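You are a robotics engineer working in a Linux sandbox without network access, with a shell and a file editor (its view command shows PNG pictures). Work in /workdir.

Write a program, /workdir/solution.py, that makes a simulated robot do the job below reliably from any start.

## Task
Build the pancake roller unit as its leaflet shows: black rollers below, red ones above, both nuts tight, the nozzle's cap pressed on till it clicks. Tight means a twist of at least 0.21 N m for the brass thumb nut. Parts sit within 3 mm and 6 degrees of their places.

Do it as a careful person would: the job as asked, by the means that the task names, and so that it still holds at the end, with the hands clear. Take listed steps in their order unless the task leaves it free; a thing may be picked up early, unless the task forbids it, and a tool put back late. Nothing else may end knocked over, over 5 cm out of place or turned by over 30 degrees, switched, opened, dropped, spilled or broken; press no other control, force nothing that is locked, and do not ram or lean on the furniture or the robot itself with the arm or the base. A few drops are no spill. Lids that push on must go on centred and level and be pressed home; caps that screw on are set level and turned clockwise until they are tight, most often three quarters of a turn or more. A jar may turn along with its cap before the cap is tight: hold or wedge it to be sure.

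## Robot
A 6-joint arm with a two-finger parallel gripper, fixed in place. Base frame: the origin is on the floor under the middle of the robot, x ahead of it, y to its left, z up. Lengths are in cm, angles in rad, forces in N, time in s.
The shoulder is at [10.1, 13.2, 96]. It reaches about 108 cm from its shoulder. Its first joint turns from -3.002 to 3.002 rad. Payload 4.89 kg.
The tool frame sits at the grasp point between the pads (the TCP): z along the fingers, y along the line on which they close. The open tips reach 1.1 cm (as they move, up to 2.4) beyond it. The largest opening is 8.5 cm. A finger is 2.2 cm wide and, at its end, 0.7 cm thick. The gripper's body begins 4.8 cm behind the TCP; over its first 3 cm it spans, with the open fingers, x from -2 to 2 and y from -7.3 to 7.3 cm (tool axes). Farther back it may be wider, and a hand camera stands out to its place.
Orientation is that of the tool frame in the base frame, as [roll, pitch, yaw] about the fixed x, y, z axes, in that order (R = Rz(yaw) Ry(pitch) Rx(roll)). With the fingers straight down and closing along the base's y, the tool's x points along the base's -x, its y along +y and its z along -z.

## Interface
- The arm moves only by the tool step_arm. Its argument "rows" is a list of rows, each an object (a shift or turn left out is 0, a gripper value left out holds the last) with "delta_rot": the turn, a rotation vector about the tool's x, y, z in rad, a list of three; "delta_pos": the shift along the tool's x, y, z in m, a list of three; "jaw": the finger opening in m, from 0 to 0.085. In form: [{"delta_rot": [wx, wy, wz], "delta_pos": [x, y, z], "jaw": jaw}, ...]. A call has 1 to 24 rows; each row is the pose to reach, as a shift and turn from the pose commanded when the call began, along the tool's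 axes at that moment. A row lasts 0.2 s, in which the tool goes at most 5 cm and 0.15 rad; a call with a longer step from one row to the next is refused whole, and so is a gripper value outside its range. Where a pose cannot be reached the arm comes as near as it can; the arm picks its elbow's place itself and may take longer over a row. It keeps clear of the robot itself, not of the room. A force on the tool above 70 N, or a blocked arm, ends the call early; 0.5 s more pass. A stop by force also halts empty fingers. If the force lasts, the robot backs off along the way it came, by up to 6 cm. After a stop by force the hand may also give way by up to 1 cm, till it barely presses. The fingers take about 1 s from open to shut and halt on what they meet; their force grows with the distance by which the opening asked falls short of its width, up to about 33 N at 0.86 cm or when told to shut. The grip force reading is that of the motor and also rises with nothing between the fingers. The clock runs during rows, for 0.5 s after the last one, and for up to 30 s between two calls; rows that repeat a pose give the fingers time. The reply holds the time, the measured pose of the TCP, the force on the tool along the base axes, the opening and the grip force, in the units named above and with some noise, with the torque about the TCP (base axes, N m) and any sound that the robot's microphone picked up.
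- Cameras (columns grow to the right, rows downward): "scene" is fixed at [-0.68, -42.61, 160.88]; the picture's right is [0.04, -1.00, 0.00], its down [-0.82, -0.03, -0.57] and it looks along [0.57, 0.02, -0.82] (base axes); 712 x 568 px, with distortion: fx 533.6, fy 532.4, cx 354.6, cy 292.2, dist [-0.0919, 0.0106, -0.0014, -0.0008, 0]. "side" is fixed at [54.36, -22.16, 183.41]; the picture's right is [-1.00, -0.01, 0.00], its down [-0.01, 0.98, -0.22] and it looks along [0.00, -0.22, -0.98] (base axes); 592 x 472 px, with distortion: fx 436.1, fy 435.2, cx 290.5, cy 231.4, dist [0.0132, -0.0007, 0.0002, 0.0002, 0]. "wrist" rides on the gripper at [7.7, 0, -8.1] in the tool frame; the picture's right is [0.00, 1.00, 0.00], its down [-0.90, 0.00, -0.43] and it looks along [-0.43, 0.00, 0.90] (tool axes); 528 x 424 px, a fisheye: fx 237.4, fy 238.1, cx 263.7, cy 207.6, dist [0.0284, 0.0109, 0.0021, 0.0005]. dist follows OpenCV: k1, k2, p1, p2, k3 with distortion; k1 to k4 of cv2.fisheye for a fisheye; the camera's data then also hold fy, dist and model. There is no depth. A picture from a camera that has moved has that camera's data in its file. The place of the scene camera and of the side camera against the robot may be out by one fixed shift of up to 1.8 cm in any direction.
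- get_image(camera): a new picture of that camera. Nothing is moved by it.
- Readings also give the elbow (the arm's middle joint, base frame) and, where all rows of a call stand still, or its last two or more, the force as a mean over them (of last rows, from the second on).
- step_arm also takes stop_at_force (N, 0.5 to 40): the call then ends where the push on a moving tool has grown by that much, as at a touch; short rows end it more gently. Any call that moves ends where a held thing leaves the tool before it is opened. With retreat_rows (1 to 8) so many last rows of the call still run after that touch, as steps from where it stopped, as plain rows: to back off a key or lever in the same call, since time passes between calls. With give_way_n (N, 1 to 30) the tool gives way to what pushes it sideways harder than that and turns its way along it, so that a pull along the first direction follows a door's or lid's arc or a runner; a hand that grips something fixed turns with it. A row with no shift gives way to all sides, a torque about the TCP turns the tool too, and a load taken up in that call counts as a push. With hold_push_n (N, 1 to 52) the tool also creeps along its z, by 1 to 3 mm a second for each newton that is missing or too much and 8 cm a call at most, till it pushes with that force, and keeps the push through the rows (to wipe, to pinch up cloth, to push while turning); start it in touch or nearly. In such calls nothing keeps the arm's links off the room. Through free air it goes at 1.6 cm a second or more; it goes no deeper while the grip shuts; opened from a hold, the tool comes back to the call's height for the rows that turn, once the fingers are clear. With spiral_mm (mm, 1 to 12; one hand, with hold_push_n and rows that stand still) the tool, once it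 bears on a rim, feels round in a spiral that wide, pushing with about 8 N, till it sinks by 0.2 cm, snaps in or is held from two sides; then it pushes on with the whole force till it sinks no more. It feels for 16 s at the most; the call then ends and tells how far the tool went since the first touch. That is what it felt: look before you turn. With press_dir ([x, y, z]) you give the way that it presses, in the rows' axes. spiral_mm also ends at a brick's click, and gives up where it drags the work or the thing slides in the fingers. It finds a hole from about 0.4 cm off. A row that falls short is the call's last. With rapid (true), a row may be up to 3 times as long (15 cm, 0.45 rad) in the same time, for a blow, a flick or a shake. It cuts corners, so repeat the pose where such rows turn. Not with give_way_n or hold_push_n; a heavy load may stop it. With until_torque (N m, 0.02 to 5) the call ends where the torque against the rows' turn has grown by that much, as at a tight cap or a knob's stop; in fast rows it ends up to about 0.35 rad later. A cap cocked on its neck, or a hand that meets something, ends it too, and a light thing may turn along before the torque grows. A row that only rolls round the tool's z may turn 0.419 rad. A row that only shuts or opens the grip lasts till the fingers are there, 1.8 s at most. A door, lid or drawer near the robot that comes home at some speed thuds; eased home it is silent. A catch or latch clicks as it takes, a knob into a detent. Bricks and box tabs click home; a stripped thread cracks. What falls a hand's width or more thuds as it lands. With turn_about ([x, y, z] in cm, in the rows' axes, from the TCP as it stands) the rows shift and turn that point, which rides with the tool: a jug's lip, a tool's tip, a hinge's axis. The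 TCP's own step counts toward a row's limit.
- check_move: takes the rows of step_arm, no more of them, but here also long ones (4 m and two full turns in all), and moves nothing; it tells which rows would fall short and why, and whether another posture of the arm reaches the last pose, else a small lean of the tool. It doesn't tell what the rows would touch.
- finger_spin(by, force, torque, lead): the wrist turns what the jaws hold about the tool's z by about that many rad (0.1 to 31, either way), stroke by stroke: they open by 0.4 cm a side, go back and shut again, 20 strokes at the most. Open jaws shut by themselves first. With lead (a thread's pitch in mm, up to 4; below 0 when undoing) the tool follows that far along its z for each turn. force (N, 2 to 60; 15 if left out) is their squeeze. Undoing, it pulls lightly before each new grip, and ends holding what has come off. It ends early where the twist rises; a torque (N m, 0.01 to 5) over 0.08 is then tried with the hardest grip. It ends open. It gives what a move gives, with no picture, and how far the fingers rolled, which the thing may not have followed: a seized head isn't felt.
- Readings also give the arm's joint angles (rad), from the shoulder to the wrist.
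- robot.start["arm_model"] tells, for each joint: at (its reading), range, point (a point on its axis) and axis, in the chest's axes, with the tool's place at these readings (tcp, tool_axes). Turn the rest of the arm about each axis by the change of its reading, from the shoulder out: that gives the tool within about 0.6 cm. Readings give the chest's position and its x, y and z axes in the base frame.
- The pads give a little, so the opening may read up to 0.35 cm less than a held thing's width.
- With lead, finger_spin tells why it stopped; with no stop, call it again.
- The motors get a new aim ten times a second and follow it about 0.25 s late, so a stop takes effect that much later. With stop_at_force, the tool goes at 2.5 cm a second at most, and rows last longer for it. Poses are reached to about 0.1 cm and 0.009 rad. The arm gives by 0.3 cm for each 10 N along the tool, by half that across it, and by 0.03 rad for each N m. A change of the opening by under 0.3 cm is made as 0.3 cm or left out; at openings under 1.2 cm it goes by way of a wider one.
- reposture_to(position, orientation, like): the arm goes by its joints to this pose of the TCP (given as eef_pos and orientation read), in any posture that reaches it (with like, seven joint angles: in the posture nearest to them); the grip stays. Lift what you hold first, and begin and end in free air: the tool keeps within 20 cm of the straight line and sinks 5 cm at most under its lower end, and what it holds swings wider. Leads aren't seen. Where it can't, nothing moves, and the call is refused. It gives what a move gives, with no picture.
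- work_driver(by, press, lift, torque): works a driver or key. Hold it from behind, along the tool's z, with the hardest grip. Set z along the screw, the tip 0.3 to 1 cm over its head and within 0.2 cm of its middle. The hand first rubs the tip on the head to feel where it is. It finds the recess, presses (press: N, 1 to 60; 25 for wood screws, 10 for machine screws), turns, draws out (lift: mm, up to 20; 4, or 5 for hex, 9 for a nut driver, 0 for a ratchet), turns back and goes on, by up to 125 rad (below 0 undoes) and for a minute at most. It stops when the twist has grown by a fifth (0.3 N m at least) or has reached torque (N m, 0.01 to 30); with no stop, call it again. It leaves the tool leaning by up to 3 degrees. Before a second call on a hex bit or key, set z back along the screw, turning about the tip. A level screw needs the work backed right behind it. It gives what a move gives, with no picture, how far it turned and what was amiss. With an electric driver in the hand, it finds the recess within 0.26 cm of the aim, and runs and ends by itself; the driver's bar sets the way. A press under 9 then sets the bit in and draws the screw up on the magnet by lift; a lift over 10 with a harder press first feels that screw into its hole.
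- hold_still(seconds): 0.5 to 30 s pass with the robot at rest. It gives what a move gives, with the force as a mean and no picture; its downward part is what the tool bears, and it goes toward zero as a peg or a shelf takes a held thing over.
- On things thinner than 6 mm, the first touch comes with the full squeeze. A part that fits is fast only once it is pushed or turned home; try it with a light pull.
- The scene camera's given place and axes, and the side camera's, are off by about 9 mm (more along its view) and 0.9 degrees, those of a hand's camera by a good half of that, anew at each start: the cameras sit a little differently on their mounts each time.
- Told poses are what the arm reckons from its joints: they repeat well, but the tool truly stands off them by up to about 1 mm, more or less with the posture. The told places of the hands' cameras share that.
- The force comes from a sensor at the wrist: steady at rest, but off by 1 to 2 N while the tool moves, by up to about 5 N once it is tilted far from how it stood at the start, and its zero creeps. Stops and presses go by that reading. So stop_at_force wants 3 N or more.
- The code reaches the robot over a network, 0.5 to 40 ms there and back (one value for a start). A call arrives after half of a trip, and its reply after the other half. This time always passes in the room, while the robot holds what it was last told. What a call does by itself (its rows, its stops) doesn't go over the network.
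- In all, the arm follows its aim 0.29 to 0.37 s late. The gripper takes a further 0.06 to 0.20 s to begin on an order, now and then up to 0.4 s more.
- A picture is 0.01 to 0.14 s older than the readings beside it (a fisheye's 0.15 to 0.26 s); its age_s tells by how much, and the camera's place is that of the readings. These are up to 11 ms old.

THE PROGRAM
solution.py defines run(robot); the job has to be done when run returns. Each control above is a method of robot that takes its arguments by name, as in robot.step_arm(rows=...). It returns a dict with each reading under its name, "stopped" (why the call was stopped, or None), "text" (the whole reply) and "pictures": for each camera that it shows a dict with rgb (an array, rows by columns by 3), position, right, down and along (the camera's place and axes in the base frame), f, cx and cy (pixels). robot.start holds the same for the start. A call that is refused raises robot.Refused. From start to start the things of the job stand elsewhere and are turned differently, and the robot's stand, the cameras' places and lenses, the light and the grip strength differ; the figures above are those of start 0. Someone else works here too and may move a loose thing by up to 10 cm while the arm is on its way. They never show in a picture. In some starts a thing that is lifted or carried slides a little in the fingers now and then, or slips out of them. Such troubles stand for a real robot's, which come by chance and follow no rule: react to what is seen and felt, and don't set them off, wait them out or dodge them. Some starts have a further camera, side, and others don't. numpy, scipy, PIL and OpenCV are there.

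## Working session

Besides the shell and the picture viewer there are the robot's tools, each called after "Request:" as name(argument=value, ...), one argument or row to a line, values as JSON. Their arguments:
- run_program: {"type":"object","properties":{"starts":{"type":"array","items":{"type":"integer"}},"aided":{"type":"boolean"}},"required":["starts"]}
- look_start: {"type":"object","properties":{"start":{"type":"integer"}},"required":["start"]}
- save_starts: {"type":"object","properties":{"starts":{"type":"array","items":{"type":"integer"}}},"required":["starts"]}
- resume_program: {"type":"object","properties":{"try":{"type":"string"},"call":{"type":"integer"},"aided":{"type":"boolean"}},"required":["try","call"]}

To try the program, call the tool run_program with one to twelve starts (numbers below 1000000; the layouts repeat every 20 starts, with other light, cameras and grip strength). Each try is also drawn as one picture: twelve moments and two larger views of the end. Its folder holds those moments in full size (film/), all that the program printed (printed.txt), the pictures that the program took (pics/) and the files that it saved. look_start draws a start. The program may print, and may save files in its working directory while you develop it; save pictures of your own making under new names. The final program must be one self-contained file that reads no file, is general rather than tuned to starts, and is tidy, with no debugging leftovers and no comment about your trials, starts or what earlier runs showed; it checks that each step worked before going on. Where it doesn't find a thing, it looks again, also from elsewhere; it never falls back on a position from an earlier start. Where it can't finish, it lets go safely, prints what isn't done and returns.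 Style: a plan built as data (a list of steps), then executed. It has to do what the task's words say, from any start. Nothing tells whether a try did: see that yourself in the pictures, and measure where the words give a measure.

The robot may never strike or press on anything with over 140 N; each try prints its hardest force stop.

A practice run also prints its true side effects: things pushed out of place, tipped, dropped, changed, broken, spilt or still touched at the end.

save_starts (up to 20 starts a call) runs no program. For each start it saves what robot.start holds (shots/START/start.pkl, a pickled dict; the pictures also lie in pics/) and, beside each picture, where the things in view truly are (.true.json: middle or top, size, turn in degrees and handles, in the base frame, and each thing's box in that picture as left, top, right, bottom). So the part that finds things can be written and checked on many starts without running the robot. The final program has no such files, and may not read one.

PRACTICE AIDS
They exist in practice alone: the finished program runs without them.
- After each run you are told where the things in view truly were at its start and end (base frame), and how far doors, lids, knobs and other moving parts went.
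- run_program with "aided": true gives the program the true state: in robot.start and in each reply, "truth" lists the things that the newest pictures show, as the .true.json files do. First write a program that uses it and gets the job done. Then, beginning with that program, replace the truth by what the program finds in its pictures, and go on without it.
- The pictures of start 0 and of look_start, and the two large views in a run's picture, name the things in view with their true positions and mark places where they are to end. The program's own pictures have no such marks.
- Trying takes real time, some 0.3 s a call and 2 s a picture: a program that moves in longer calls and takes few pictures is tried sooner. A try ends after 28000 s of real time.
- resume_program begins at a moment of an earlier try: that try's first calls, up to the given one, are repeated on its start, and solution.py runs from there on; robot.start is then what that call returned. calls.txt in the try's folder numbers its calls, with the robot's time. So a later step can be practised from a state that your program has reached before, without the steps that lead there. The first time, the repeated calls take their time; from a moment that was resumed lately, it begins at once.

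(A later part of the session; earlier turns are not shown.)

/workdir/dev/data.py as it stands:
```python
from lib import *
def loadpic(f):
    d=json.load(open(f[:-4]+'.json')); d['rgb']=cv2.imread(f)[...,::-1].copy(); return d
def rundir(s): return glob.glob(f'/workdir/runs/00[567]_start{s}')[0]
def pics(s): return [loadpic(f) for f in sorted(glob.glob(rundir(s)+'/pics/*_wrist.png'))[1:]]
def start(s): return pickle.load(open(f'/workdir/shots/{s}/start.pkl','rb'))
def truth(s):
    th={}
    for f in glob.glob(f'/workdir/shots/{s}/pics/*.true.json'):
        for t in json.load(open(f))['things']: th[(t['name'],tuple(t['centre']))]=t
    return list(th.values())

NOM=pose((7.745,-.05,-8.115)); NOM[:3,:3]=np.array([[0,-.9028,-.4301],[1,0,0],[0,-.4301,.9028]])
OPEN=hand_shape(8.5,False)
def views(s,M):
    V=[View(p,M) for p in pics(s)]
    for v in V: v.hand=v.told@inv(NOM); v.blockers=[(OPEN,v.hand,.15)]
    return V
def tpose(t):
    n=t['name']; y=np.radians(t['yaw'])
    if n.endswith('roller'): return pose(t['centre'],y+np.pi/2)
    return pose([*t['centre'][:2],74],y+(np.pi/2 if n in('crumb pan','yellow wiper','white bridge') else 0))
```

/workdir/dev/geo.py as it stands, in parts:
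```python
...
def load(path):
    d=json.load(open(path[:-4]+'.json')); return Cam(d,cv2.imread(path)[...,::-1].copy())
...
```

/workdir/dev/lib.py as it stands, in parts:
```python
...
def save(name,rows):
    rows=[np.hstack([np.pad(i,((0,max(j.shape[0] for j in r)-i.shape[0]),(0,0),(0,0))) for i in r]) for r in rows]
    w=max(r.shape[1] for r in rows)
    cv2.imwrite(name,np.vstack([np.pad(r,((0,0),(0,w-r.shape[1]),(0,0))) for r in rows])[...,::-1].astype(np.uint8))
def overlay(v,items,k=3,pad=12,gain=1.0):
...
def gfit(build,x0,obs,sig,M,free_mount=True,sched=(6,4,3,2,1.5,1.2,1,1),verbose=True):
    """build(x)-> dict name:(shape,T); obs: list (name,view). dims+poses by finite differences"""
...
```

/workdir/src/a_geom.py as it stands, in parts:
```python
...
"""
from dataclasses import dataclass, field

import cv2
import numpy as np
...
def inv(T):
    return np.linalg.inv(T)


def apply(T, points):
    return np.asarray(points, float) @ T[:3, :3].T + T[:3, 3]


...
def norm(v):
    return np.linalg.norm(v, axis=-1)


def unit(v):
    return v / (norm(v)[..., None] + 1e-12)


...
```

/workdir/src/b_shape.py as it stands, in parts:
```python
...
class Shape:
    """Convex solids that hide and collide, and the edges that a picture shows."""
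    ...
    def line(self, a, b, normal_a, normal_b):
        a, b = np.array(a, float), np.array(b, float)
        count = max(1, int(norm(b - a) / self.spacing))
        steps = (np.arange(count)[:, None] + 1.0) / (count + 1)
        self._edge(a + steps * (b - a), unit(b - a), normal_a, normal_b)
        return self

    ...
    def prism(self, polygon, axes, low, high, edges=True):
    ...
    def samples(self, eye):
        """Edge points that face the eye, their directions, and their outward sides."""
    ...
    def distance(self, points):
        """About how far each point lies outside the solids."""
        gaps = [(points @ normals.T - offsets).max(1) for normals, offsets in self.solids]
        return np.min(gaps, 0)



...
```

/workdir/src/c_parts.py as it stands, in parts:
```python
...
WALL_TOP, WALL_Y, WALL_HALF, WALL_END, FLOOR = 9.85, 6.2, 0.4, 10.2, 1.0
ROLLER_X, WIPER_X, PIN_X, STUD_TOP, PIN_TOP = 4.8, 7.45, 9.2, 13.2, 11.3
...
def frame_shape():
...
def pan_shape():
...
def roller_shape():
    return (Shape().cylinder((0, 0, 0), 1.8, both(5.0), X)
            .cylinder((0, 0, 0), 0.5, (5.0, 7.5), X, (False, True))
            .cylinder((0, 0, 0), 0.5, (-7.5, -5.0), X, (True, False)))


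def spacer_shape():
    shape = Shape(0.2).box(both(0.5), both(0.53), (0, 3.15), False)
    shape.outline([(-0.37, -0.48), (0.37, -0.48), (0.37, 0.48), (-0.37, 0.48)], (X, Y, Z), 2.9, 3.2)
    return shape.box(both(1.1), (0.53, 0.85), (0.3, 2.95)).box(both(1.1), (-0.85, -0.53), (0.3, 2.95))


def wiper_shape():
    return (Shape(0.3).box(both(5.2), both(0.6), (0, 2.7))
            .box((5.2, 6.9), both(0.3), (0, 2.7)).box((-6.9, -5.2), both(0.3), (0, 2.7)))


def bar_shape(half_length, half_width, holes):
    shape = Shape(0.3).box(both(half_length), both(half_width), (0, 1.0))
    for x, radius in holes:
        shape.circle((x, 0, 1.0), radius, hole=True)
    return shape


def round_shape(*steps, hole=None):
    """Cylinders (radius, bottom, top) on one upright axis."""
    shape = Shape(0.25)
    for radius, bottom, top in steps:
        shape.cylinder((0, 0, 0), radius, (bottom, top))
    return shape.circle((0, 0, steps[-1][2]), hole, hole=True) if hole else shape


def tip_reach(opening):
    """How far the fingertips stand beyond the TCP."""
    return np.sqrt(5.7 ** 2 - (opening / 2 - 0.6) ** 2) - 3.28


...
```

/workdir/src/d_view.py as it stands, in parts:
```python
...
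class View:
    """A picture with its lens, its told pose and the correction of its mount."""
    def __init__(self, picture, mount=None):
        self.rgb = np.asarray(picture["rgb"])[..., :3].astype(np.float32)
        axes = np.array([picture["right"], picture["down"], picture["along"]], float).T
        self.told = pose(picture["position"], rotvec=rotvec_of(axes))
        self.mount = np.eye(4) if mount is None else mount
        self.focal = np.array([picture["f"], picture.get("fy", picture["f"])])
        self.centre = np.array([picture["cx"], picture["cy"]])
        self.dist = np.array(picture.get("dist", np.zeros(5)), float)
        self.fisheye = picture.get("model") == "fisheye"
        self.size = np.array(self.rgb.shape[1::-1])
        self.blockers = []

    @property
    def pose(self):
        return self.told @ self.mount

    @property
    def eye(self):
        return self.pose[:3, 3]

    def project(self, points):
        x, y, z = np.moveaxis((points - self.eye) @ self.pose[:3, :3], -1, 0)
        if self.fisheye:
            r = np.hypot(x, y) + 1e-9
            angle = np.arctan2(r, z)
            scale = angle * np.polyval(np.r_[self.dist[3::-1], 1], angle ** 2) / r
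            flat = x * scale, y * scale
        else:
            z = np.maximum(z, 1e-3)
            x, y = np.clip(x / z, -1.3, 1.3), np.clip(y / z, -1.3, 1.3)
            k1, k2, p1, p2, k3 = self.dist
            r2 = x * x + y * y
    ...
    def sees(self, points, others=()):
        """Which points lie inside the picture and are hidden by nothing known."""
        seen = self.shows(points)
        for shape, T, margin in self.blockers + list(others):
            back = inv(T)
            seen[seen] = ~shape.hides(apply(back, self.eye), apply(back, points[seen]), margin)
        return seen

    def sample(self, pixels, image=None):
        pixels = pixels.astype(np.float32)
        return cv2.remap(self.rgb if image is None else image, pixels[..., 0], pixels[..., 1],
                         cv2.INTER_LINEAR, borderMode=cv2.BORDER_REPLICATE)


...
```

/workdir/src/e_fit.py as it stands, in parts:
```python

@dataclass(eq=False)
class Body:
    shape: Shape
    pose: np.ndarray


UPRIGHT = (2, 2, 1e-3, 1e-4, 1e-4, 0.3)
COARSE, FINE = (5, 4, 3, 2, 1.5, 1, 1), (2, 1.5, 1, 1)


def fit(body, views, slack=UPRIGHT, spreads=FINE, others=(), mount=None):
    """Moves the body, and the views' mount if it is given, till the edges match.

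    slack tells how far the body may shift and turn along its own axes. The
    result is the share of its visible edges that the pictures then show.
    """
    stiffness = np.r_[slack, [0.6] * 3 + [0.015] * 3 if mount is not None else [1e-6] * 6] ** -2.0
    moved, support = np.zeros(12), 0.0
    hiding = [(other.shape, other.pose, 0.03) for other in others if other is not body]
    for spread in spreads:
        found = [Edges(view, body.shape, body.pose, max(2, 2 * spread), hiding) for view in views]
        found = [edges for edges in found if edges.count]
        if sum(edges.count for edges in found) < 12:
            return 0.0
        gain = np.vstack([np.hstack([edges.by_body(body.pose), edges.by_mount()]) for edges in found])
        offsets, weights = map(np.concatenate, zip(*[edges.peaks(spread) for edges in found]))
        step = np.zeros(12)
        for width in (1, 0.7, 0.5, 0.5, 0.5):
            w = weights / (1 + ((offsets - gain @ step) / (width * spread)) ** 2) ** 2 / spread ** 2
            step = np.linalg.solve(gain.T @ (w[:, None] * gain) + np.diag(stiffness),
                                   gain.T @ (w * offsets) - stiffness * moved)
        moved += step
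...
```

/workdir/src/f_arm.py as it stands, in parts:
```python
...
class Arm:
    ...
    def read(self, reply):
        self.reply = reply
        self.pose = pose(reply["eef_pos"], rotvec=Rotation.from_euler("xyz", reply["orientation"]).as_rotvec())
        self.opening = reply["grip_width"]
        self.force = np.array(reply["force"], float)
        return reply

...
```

View /tmp/a.png

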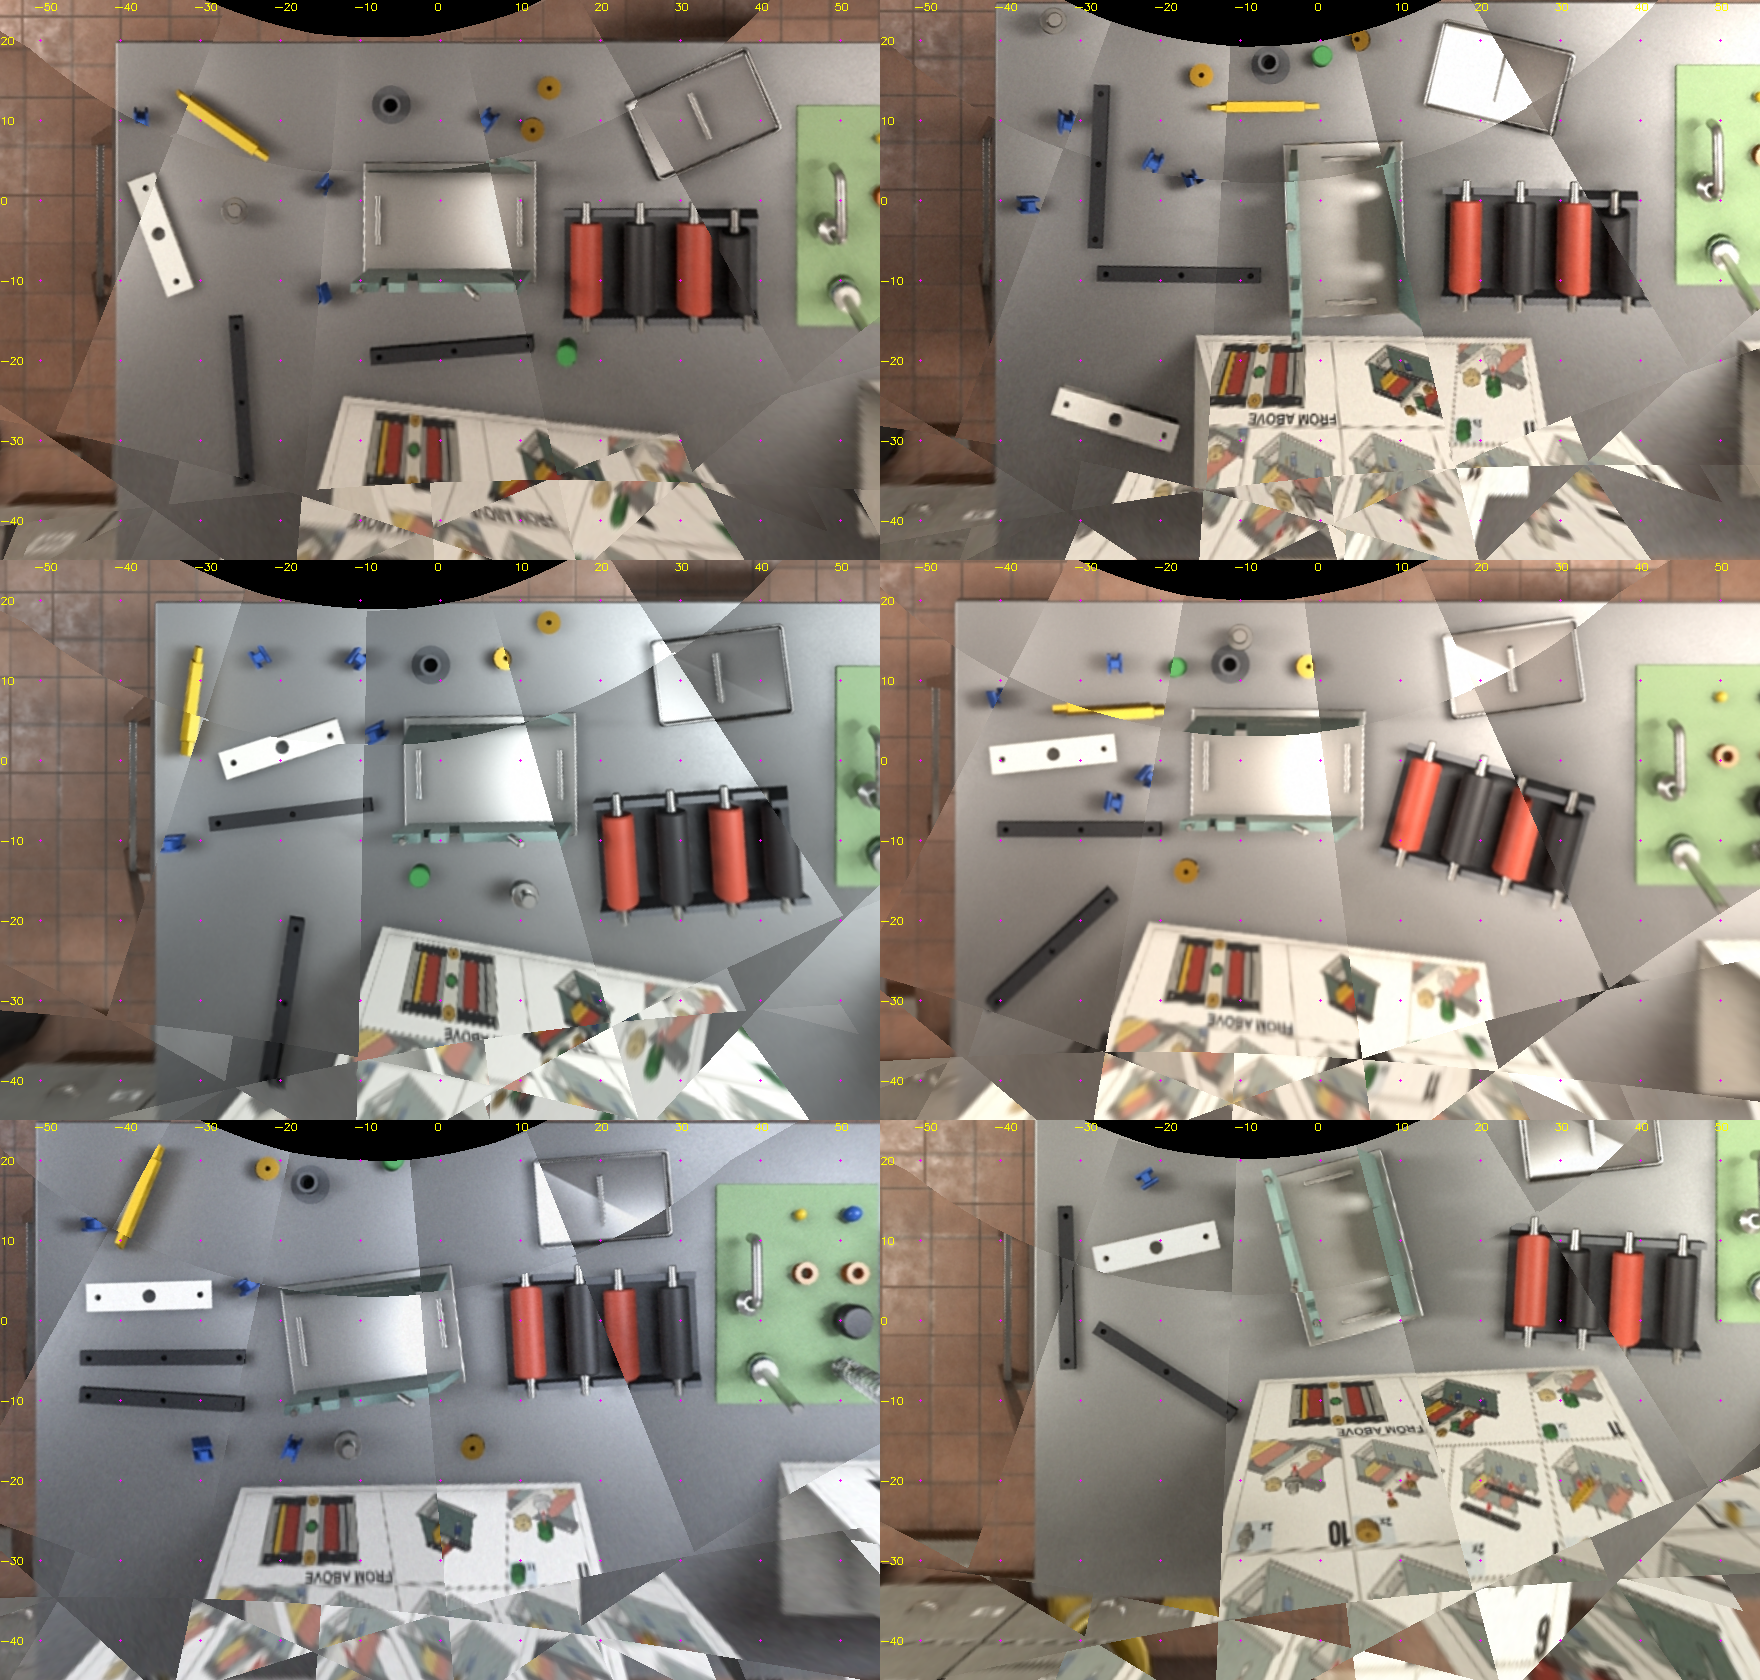

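```bash
cd /workdir/dev; cat > c3.py <<'E'
from data import *
MT=pickle.load(open('mounts.pkl','rb'))
T0=pose((62,-44,74),np.radians(45))
rows=[]
for s,a,b in ((0,(-12,-24.5),(30,-29.5)),(18,(-7.5,-7.5),(34.5,-5.7))):
    M=MT[s][0]; V=views(s,M)[:10]
    a,b=apply(T0,(*a,0)),apply(T0,(*b,0)); c=(a+b)/2
    P=dict(x=c[0],y=c[1],yaw=np.arctan2(*(b-a)[1::-1]),hw=21,z0=.1,H=32,lean=.33)
    def build(x):
        x,y,yaw,hw,z0,H,lean=x; up=np.array([0,-np.sin(lean),np.cos(lean)]); n=np.cross(X,up)*-1
        s=Shape(1.0); p=[np.array([-hw,0,z0]),np.array([hw,0,z0])]
        s.line(*p,n,n).line(p[0],p[0]+H*up,n,n).line(p[1],p[1]+H*up,n,n).line(p[0]+H*up,p[1]+H*up,n,n)
        return dict(a=(s,pose((x,y,74),yaw)))
    x=gfit(build,list(P.values()),[('a',v) for v in V],[1,1,.1,1,.5,2,.1],M.copy(),False,(10,8,6,4,3,2,1.5,1,1),False)
    print({k:round(float(v),3) for k,v in zip(P,x)})
    rows.append([overlay(v,[build(x)['a']],2) for v in (V[2],V[7],V[8])])
    sc=View(start(s)['pictures']['scene']); rows[-1].append(overlay(sc,[build(x)['a']],2,40))
save('/tmp/a.png',rows)
E
python3 c3.py
```

```text
{'x': 87.125, 'y': -56.514, 'yaw': 0.669, 'hw': 21.086, 'z0': 0.472, 'H': 32.0, 'lean': 0.53}
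{'x': 76.119, 'y': -38.948, 'yaw': 0.831, 'hw': 21.062, 'z0': 0.497, 'H': 33.632, 'lean': 0.524}
```

View /tmp/a.png

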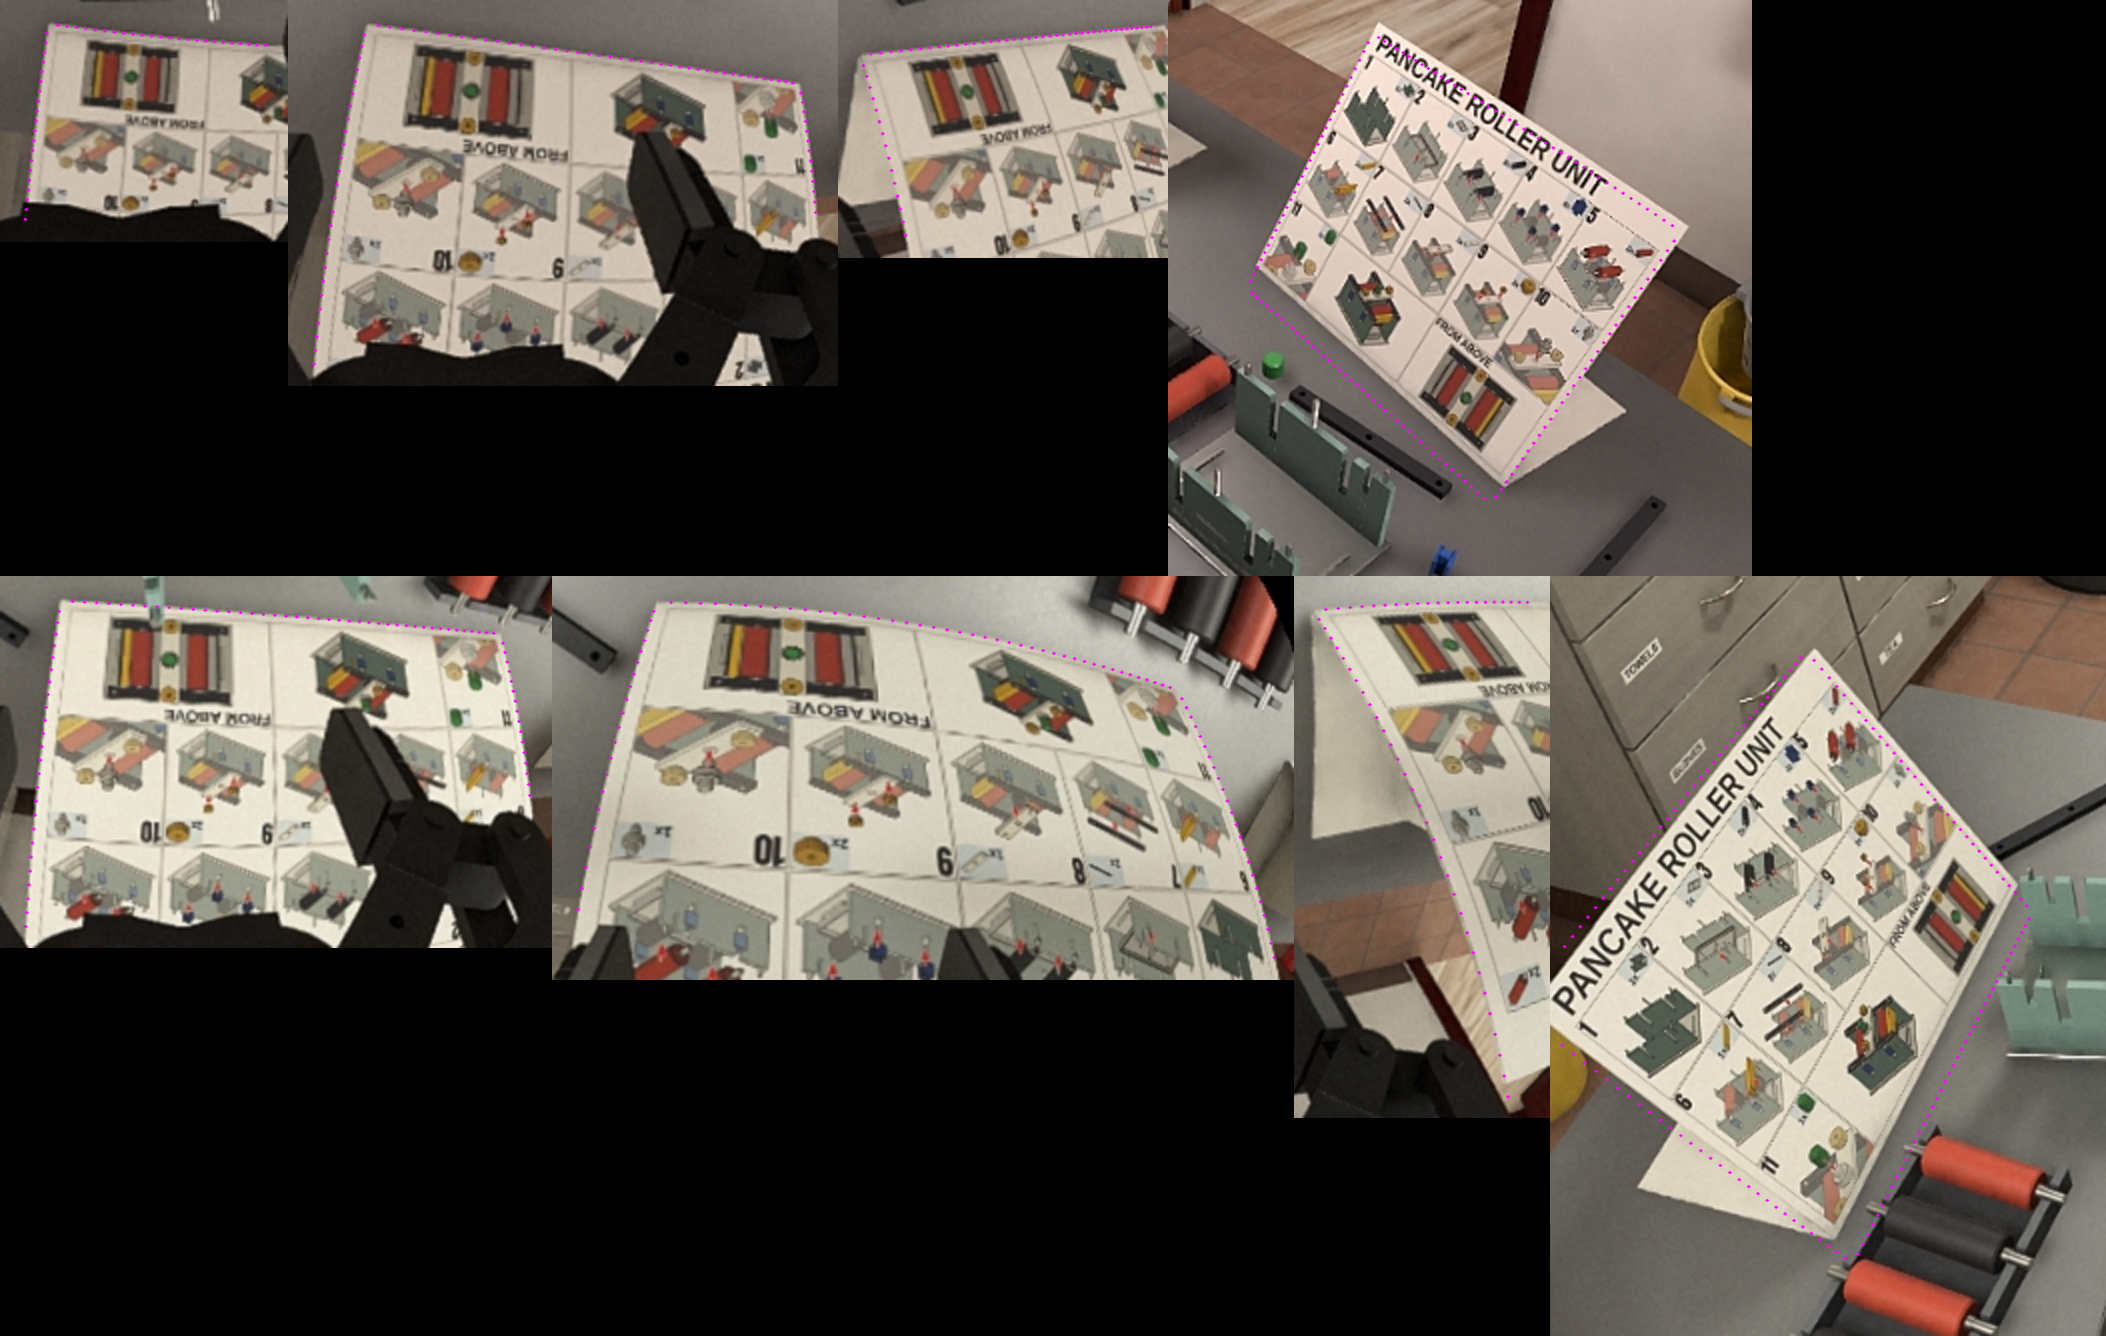

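```bash
cd /workdir/dev; cat > c4.py <<'E'
from data import *
MT=pickle.load(open('mounts.pkl','rb'))
def ring(r,z): a=np.arange(8)*np.pi/4; return np.c_[r*np.cos(a),r*np.sin(a),z+0*a]
def ln(h,y,z): return np.array([(x,k*y,z) for x in np.linspace(-h,h,6) for k in(-1,1)])
P={'roller frame':np.array([(x,y,9.85) for x in (-8,-7,-3,-2,2,3) for y in(-6.2,6.2)]),'wall':np.array([(x,y,z) for x in (-8,-2,2) for y in(-6.65,6.65,5.75,-5.75) for z in (4,7)]),'black roller':ln(4,.5,1.75),'red roller':ln(4,.5,1.75),'blue spacer':ring(.3,3.22),'yellow wiper':ln(4,.2,2.7),'keeper bar':ln(8,.4,1),'white bridge':ln(5,1,1),'batter nozzle':ring(1.15,3.4),'brass thumb nut':ring(.9,1.6)}
st={}
for s in range(20):
    V=views(s,MT[s][0]); F=MT[s][1]; fs=frame_shape(); tr=truth(s)
    g=np.stack(np.meshgrid(np.arange(-30,30,1.5),np.arange(-14,14,1.5),[0]),-1).reshape(-1,3); g=apply(pose(F[:3,3],np.pi/4),g)
    for v in V:
        c=v.rgb[::4,::4].reshape(-1,3)+8; l=np.log(c); a=np.c_[l[:,0]-l[:,1],l[:,2]-l[:,1]]; ok=(c.min(1)>70)&(c.max(1)<230)
        m=np.zeros(2)
        for r in (.2,.12,.08): m=np.median(a[ok&(norm(a-m)<r)],0)
        v.white=np.median(c[ok&(norm(a-m)<.06)],0)
        k=v.sees(g,[(fs,F,.2)])
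        if k.sum()>100: t=np.median(v.sample(v.project(g[k])[None])[0],0)+8; f=np.log(t/v.white); st.setdefault('table',[]).append((f[0]-f[1],f[2]-f[1],f.mean()))
        st.setdefault('white',[]).append((*m,np.log(v.white.mean())))
    for t in tr+[dict(tr[0],name='wall')]:
        if t['name'] in P:
            T=F if t['name'] in('roller frame','wall') else tpose(t); p=apply(T,P[t['name']])
            for v in V:
                k=v.sees(p,[(fs,F,-.03)])
                if k.mean()>.4 and unit(v.eye-T[:3,3])[2]>.7:
                    c=np.median(v.sample(v.project(p[k])[None])[0],0)+8; f=np.log(c/v.white)
                    st.setdefault(t['name'],[]).append((f[0]-f[1],f[2]-f[1],f.mean()))
np.set_printoptions(suppress=True,linewidth=200)
for k,v in st.items(): q=np.percentile(v,[1,10,50,90,99],axis=0).T.round(2); print(f'{k:16}',len(v),*q)
V=views(0,MT[0][0]); v=V[7]; px=v.project(np.array([[[85.6,-46,75.9]]])); print(v.sample(px))
E
python3 c4.py
```

```text
table            276 [-0.03 -0.01  0.02  0.07  0.23] [-0.07 -0.01  0.01  0.02  0.04] [-0.4  -0.23 -0.05  0.09  0.18]
white            280 [-0.04 -0.03  0.02  0.05  0.06] [-0.08 -0.06 -0.02  0.04  0.05] [4.85 4.93 5.04 5.12 5.16]
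roller frame     176 [-0.18 -0.17 -0.16 -0.14 -0.12] [-0.04 -0.04 -0.03 -0.02 -0.01] [-0.14  0.02  0.12  0.23  0.35]
black roller     151 [-0.01 -0.    0.01  0.02  0.03] [0.   0.01 0.03 0.04 0.05] [-0.84 -0.76 -0.63 -0.45 -0.26]
red roller       215 [0.56 0.62 0.71 0.77 0.79] [-0.22 -0.21 -0.16 -0.12 -0.1 ] [-0.43 -0.3  -0.19 -0.09  0.03]
blue spacer      405 [-0.49 -0.45 -0.36 -0.17 -0.09] [0.2  0.33 0.5  0.55 0.57] [-0.4  -0.27 -0.14  0.08  0.3 ]
yellow wiper     80 [-0.05  0.01  0.09  0.15  0.19] [-1.22 -1.09 -0.82 -0.53 -0.4 ] [0.01 0.1  0.16 0.26 0.36]
keeper bar       217 [-0.04 -0.03 -0.01  0.    0.01] [0.01 0.03 0.05 0.07 0.08] [-0.96 -0.89 -0.75 -0.24  0.14]
white bridge     116 [-0.06 -0.04 -0.01  0.02  0.04] [-0.05 -0.03 -0.    0.06  0.08] [0.38 0.44 0.51 0.58 0.63]
batter nozzle    99 [-0.04 -0.02  0.01  0.03  0.04] [-0.06 -0.04 -0.02  0.02  0.06] [-0.35 -0.24 -0.01  0.48  0.56]
brass thumb nut  129 [-0.04 -0.    0.26  0.28  0.29] [-1.06 -1.   -0.95 -0.11  0.02] [-0.79 -0.76 -0.52  0.39  0.55]
wall             150 [-0.18 -0.16 -0.1  -0.07 -0.06] [-0.06 -0.05 -0.04 -0.02 -0.01] [-0.77 -0.66 -0.44 -0.09  0.06]
[[[ 82.375 144.75   82.875]]]
```

```bash
cd /workdir; python3 - <<'E'
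s=open('src/c_parts.py').read()
s=s.replace('''def tip_reach(''','''def leaflet_shape():
    shape = Shape(1.0).prism([(0, 0), (0, 0.5), (-16.5, 29.1), (-17, 0)], (Y, Z, X), -21.07, 21.07, False)
    face = unit(np.array([0, 28.6, 16.5]))
    corners = [(-21.07, -16.5, 29.1), (-21.07, 0, 0.5), (21.07, 0, 0.5), (21.07, -16.5, 29.1)]
    for a, b in zip(corners, corners[1:]):
        shape.line(a, b, face, face)
    return shape


def tip_reach(''')
s+='''

@dataclass(eq=False)
class Kind:
    """A sort of thing, with its origin under its middle (a roller's on its axis)."""
    name: str
    shape: Shape
    level: float  # height of the outline by which it is found
    colour: tuple  # ranges of log red/green, log blue/green and log lightness
    period: float = np.pi  # the turn after which it looks the same; 0 if round
    rest: float = 0.0  # height of its origin above the bench where it is kept


ANY = (-9, 9)
GREY = ((-0.06, 0.08), (-0.08, 0.1))
FRAME = Kind("frame", frame_shape(), WALL_TOP, ((-0.3, -0.1), (-0.1, 0.03), ANY), 2 * np.pi)
LEAFLET = Kind("leaflet", leaflet_shape(), 0.5, ((-0.03, 0.1), (-0.2, -0.04), (0, 9)), 2 * np.pi)
PAN = Kind("crumb pan", pan_shape(), 1.5, (*GREY, ANY))
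BLACK = Kind("black roller", roller_shape(), 0.0, (*GREY, (-9, -0.4)), rest=2.5)
RED = Kind("red roller", roller_shape(), 0.0, ((0.45, 9), (-0.35, 0), ANY), rest=2.5)
SPACER = Kind("spacer", spacer_shape(), 2.95, ((-9, -0.12), (0.25, 9), ANY))
WIPER = Kind("wiper", wiper_shape(), 2.7, ((-0.1, 0.25), (-9, -0.35), (-0.4, 9)))
KEEPER = Kind("keeper bar", bar_shape(10.2, 0.9, [(-PIN_X, 0.37), (0, 0.37), (PIN_X, 0.37)]), 1.0,
              (*GREY, (-9, -0.35)))
BRIDGE = Kind("bridge", bar_shape(7.6, 1.7, [(-WALL_Y, 0.38), (0, 0.81), (WALL_Y, 0.38)]), 1.0,
              (*GREY, (0.35, 9)))
NUT = Kind("thumb nut", round_shape((1.4, 0.4, 1.6), hole=0.3), 1.6, ((-0.05, 0.35), (-9, -0.2), ANY), 0)
NOZZLE = Kind("nozzle", round_shape((0.7, 0.6, 2.1), (1.47, 2.1, 3.4), (0.76, 3.4, 4.8)), 3.4, (*GREY, ANY), 0)
CAP = Kind("cap", round_shape((1.17, 0, 1.9)), 1.9, ((-9, -0.25), (-9, -0.2), ANY), 0)
STAND = Kind("stand", round_shape((2.4, 0, 0.4), (1.1, 0.4, 2.9), hole=0.8), 2.9, (*GREY, (-9, -0.2)), 0)
'''
open('src/c_parts.py','w').write(s)
s=open('src/d_view.py').read()
s=s.replace('''        self.blockers = []

''','''        self.blockers = []

    @cached_property
    def tints(self):
        """Log red/green, log blue/green and log lightness against the picture's grey."""
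        logs = np.log(self.rgb + 8)
        tints = np.dstack([logs[..., 0] - logs[..., 1], logs[..., 2] - logs[..., 1], logs.mean(-1)])
        middling = tints[(self.rgb.min(-1) > 60) & (self.rgb.max(-1) < 225)][::7]
        grey = np.zeros(3)
        for radius in (0.2, 0.12, 0.08):
            near = middling[norm(middling[:, :2] - grey[:2]) < radius]
            grey = np.median(near, 0) if len(near) else np.r_[grey[:2], tints[..., 2].mean()]
        return (tints - grey).astype(np.float32)

    def likeness(self, colour):
        """For each pixel, how well it fits the ranges of a colour, from 0 to 1."""
        low, high = np.float32(colour).T
        beyond = np.maximum(low - self.tints, self.tints - high) / np.float32([0.05, 0.05, 0.15])
        return np.clip(1 - beyond.max(-1), 0, 1)

''')
open('src/d_view.py','w').write(s)
s=open('src/a_geom.py').read()
s=s.replace("from dataclasses import dataclass, field\n","from dataclasses import dataclass\nfrom functools import cached_property\n")
open('src/a_geom.py','w').write(s)
s=open('src/e_fit.py').read()
s=s.replace('''    pose: np.ndarray

''','''    pose: np.ndarray
    kind: Kind = None
    merit: float = 0.0

''',1)
s+='''

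# --------------------------------------------------------------- searching

CELL = 0.25


def square(half, step):
    """The points of a level grid round the origin."""
    line = np.arange(-round(half / step), round(half / step) + 1) * step
    return np.dstack([*np.meshgrid(line, line), np.zeros((len(line),) * 2)])


def chart(views, centre, half, colour, others):
    """Level maps of edge direction, of the colour, and of bare bench, over all views."""
    coarse = centre + square(half, 1.0)
    size = (len(coarse) - 1) * round(1 / CELL) + 1
    index = np.float32(np.dstack(np.meshgrid(*[np.arange(size) * CELL] * 2)))
    total = np.zeros((size, size, 5), np.float32)
    for view in views:
        seen = view.sees(coarse.reshape(-1, 3), [(o.shape, o.pose, -0.03) for o in others])
        sight = view.eye - coarse
        weight = seen.reshape(coarse.shape[:2]) * unit(sight)[..., 2] ** 3 * (30 / norm(sight)) ** 2
        pixels, weight = (cv2.remap(np.float32(m), index, None, cv2.INTER_LINEAR)
                          for m in (view.project(coarse), weight))
        level = view.sample(pixels, cv2.GaussianBlur(np.sqrt(view.rgb + 20), (0, 0), 0.7))
        gx, gy = (cv2.Sobel(level, -1, *order, scale=1 / 8) for order in ((1, 0), (0, 1)))
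        xx, yy, xy = ((a * b).mean(-1) for a, b in ((gx, gx), (gy, gy), (gx, gy)))
        soft = xx + yy + 0.2 ** 2
        total += weight[..., None] * np.dstack([
            (yy - xx) / soft, -2 * xy / soft, view.sample(pixels, view.likeness(colour)),
            view.sample(pixels, view.likeness((*GREY, ANY))), np.ones_like(soft)])
    return total[..., :4] / (total[..., 4:] + 0.03)


def stencil(kind, yaw):
    """What the maps of a chart should hold round a thing turned by yaw."""
    turn = pose(yaw=yaw)
    points, tangents, _ = kind.shape.samples(1000 * Z)
    flat = (np.abs(points[:, 2] - kind.level) < 0.06) & (np.abs(tangents[:, 2]) < 0.1)
    points, tangents = apply(turn, points[flat]), apply(turn, tangents[flat])
    cells = square(norm(points[:, :2]).max() + 1.5, CELL)
    layers = np.zeros(cells.shape[:2] + (4,), np.float32)
    column, row = np.round(points[:, :2] / CELL + len(cells) // 2).astype(int).T
    angle = 2 * np.arctan2(tangents[:, 1], tangents[:, 0])
    np.add.at(layers[..., :2], (row, column), np.c_[np.cos(angle), np.sin(angle)] / len(points))
    local = apply(inv(turn), cells.reshape(-1, 3)) + (kind.level - 0.05) * Z
    gap = kind.shape.distance(local).reshape(cells.shape[:2])
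    inside, ring = gap <= 0, (gap > 0.6) & (gap < 1.4)
    layers[..., 2] = inside / inside.sum() - 0.5 * ring / ring.sum()
    layers[..., 3] = ring / ring.sum()
    return layers


def candidates(kind, views, centre, half, others, count):
    """The likeliest poses of a kind of thing on the bench, whose height centre gives."""
    half = round(half)
    centre = centre + kind.rest * Z
    maps = chart(views, centre + kind.level * Z, half, kind.colour, others)
    length = norm(kind.shape.hull[:, :2]).max()
    yaws = np.linspace(0, kind.period, int(kind.period * max(min(length, 12), 3) / 0.6) + 1, endpoint=False)
    best, best_yaw = np.full(maps.shape[:2], -1.0), np.zeros(maps.shape[:2])
    for yaw in yaws:
        layers = stencil(kind, yaw)
        along, across, colour, bare = (
            cv2.filter2D(maps[..., k], -1, layers[..., k], borderType=cv2.BORDER_CONSTANT) for k in range(4))
        score = along + across + colour - 2 * np.clip(0.5 - bare, 0, 1)
        best_yaw[score > best] = yaw
        best = np.maximum(best, score)
    rows, columns = np.nonzero(best == cv2.dilate(best, np.ones((7, 7))))
    order = np.argsort(-best[rows, columns])[:count]
    return [Body(kind.shape, pose(centre + [c * CELL - half, r * CELL - half, 0], best_yaw[r, c]), kind, best[r, c])
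            for r, c in zip(rows[order], columns[order])]
'''
open('src/e_fit.py','w').write(s)
E
cat > dev/c5.py <<'E'
from data import *
import sys,time
MT=pickle.load(open('mounts.pkl','rb'))
np.set_printoptions(suppress=True,linewidth=200,precision=2)
NM={PAN:'crumb pan',BLACK:'black roller',RED:'red roller',SPACER:'blue spacer',WIPER:'yellow wiper',KEEPER:'keeper bar',BRIDGE:'white bridge',NUT:'brass thumb nut',NOZZLE:'batter nozzle',FRAME:'roller frame',CAP:'',STAND:'',LEAFLET:''}
for s in map(int,sys.argv[1:]):
    V=views(s,MT[s][0]); F=Body(FRAME.shape,MT[s][1]); tr=truth(s); others=[]
    for k,n in ((FRAME,1),(LEAFLET,1),(RED,2),(BLACK,2),(SPACER,4),(WIPER,1),(CAP,1),(NUT,2),(BRIDGE,1),(PAN,1),(KEEPER,2),(STAND,1),(NOZZLE,1)):
        t0=time.time(); C=candidates(k,V,F.pose[:3,3],58,others,n+3); o=[]
        for c in C:
            q=fit(c,V,UPRIGHT,(3,2,1.5,1),others)
            ok=any(t['name']==NM[k] and norm(c.pose[:2,3]-t['centre'][:2])<.6 for t in tr)
            o.append(f"{'*'*ok}{c.merit:.2f}/{q:.2f}"+(f'{c.pose[:2,3].round()}' if not NM[k] and len(o)<1 else ''))
        if k is FRAME: others.append(F)
        if k is LEAFLET: others.append(C[0])
        print(s,k.name,f'{time.time()-t0:.1f}s',*o)
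E
cd dev; python3 c5.py 0 13
```

```text
0 frame 7.8s *1.41/0.83 1.04/0.37 1.00/0.39 0.74/0.36
0 leaflet 5.5s 1.25/0.96[ 87. -57.] 1.13/0.70 0.84/0.30 0.84/0.29
0 red roller 3.2s *1.54/0.78 *1.44/0.77 0.60/0.29 0.59/0.25 0.55/0.25
0 black roller 3.3s *1.25/0.73 *1.10/0.70 1.01/0.16 0.92/0.22 0.90/0.19
0 spacer 2.0s *1.37/0.81 *1.26/0.77 *1.20/0.81 *1.08/0.75 0.77/0.32 0.77/0.29 0.77/0.31
0 wiper 2.8s *1.67/0.75 1.44/0.44 0.51/0.23 0.46/0.57
0 cap 1.3s 1.58/0.88[ 86. -46.] 0.82/0.38 0.79/0.47 0.49/0.53
0 thumb nut 1.4s *1.65/0.78 1.54/0.79 0.73/0.30 0.72/0.34 0.72/0.27
0 bridge 3.3s *1.65/0.83 0.95/0.46 0.77/0.22 0.75/0.41
0 crumb pan 4.7s *1.30/0.73 1.14/0.26 1.14/0.22 1.13/0.23
0 keeper bar 4.9s *1.64/0.94 *1.38/0.92 0.96/0.54 0.95/0.00 0.91/0.56
0 stand 1.5s 1.26/0.74[ 49. -40.] 0.90/0.17 0.88/0.16 0.87/0.16
0 nozzle 1.5s 0.90/0.44 0.87/0.36 0.86/0.27 0.85/0.25
13 frame 7.9s *1.30/0.78 1.02/0.36 0.99/0.33 0.98/0.36
13 leaflet 5.5s 1.14/0.98[ 78. -60.] 1.00/0.70 0.97/0.30 0.89/0.27
13 red roller 3.2s *1.51/0.73 *1.47/0.71 0.61/0.18 0.60/0.64 0.57/0.21
13 black roller 3.2s *1.27/0.64 1.11/0.34 0.93/0.18 0.89/0.17 0.88/0.18
13 spacer 2.0s *1.23/0.68 *1.20/0.73 *1.20/0.67 *1.15/0.71 0.75/0.29 0.75/0.27 0.75/0.33
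13 wiper 2.9s *1.64/0.85 0.54/0.18 0.53/0.51 0.53/0.57
13 cap 1.4s 1.65/0.90[ 41. -48.] 0.77/0.42 0.76/0.40 0.61/0.48
13 thumb nut 1.4s 1.66/0.67 *1.65/0.71 0.71/0.23 0.70/0.18 0.54/0.17
13 bridge 3.2s *1.64/0.85 0.91/0.09 0.91/0.23 0.90/0.40
13 crumb pan 4.4s *1.32/0.58 1.17/0.26 1.14/0.30 1.09/0.27
13 keeper bar 4.7s *1.55/0.85 *1.46/0.90 0.97/0.59 0.84/0.49 0.81/0.00
13 stand 1.4s 1.33/0.67[ 46. -43.] 0.84/0.09 0.84/0.23 0.83/0.24
13 nozzle 1.4s 0.95/0.31 0.94/0.33 0.89/0.27 0.86/0.22
```

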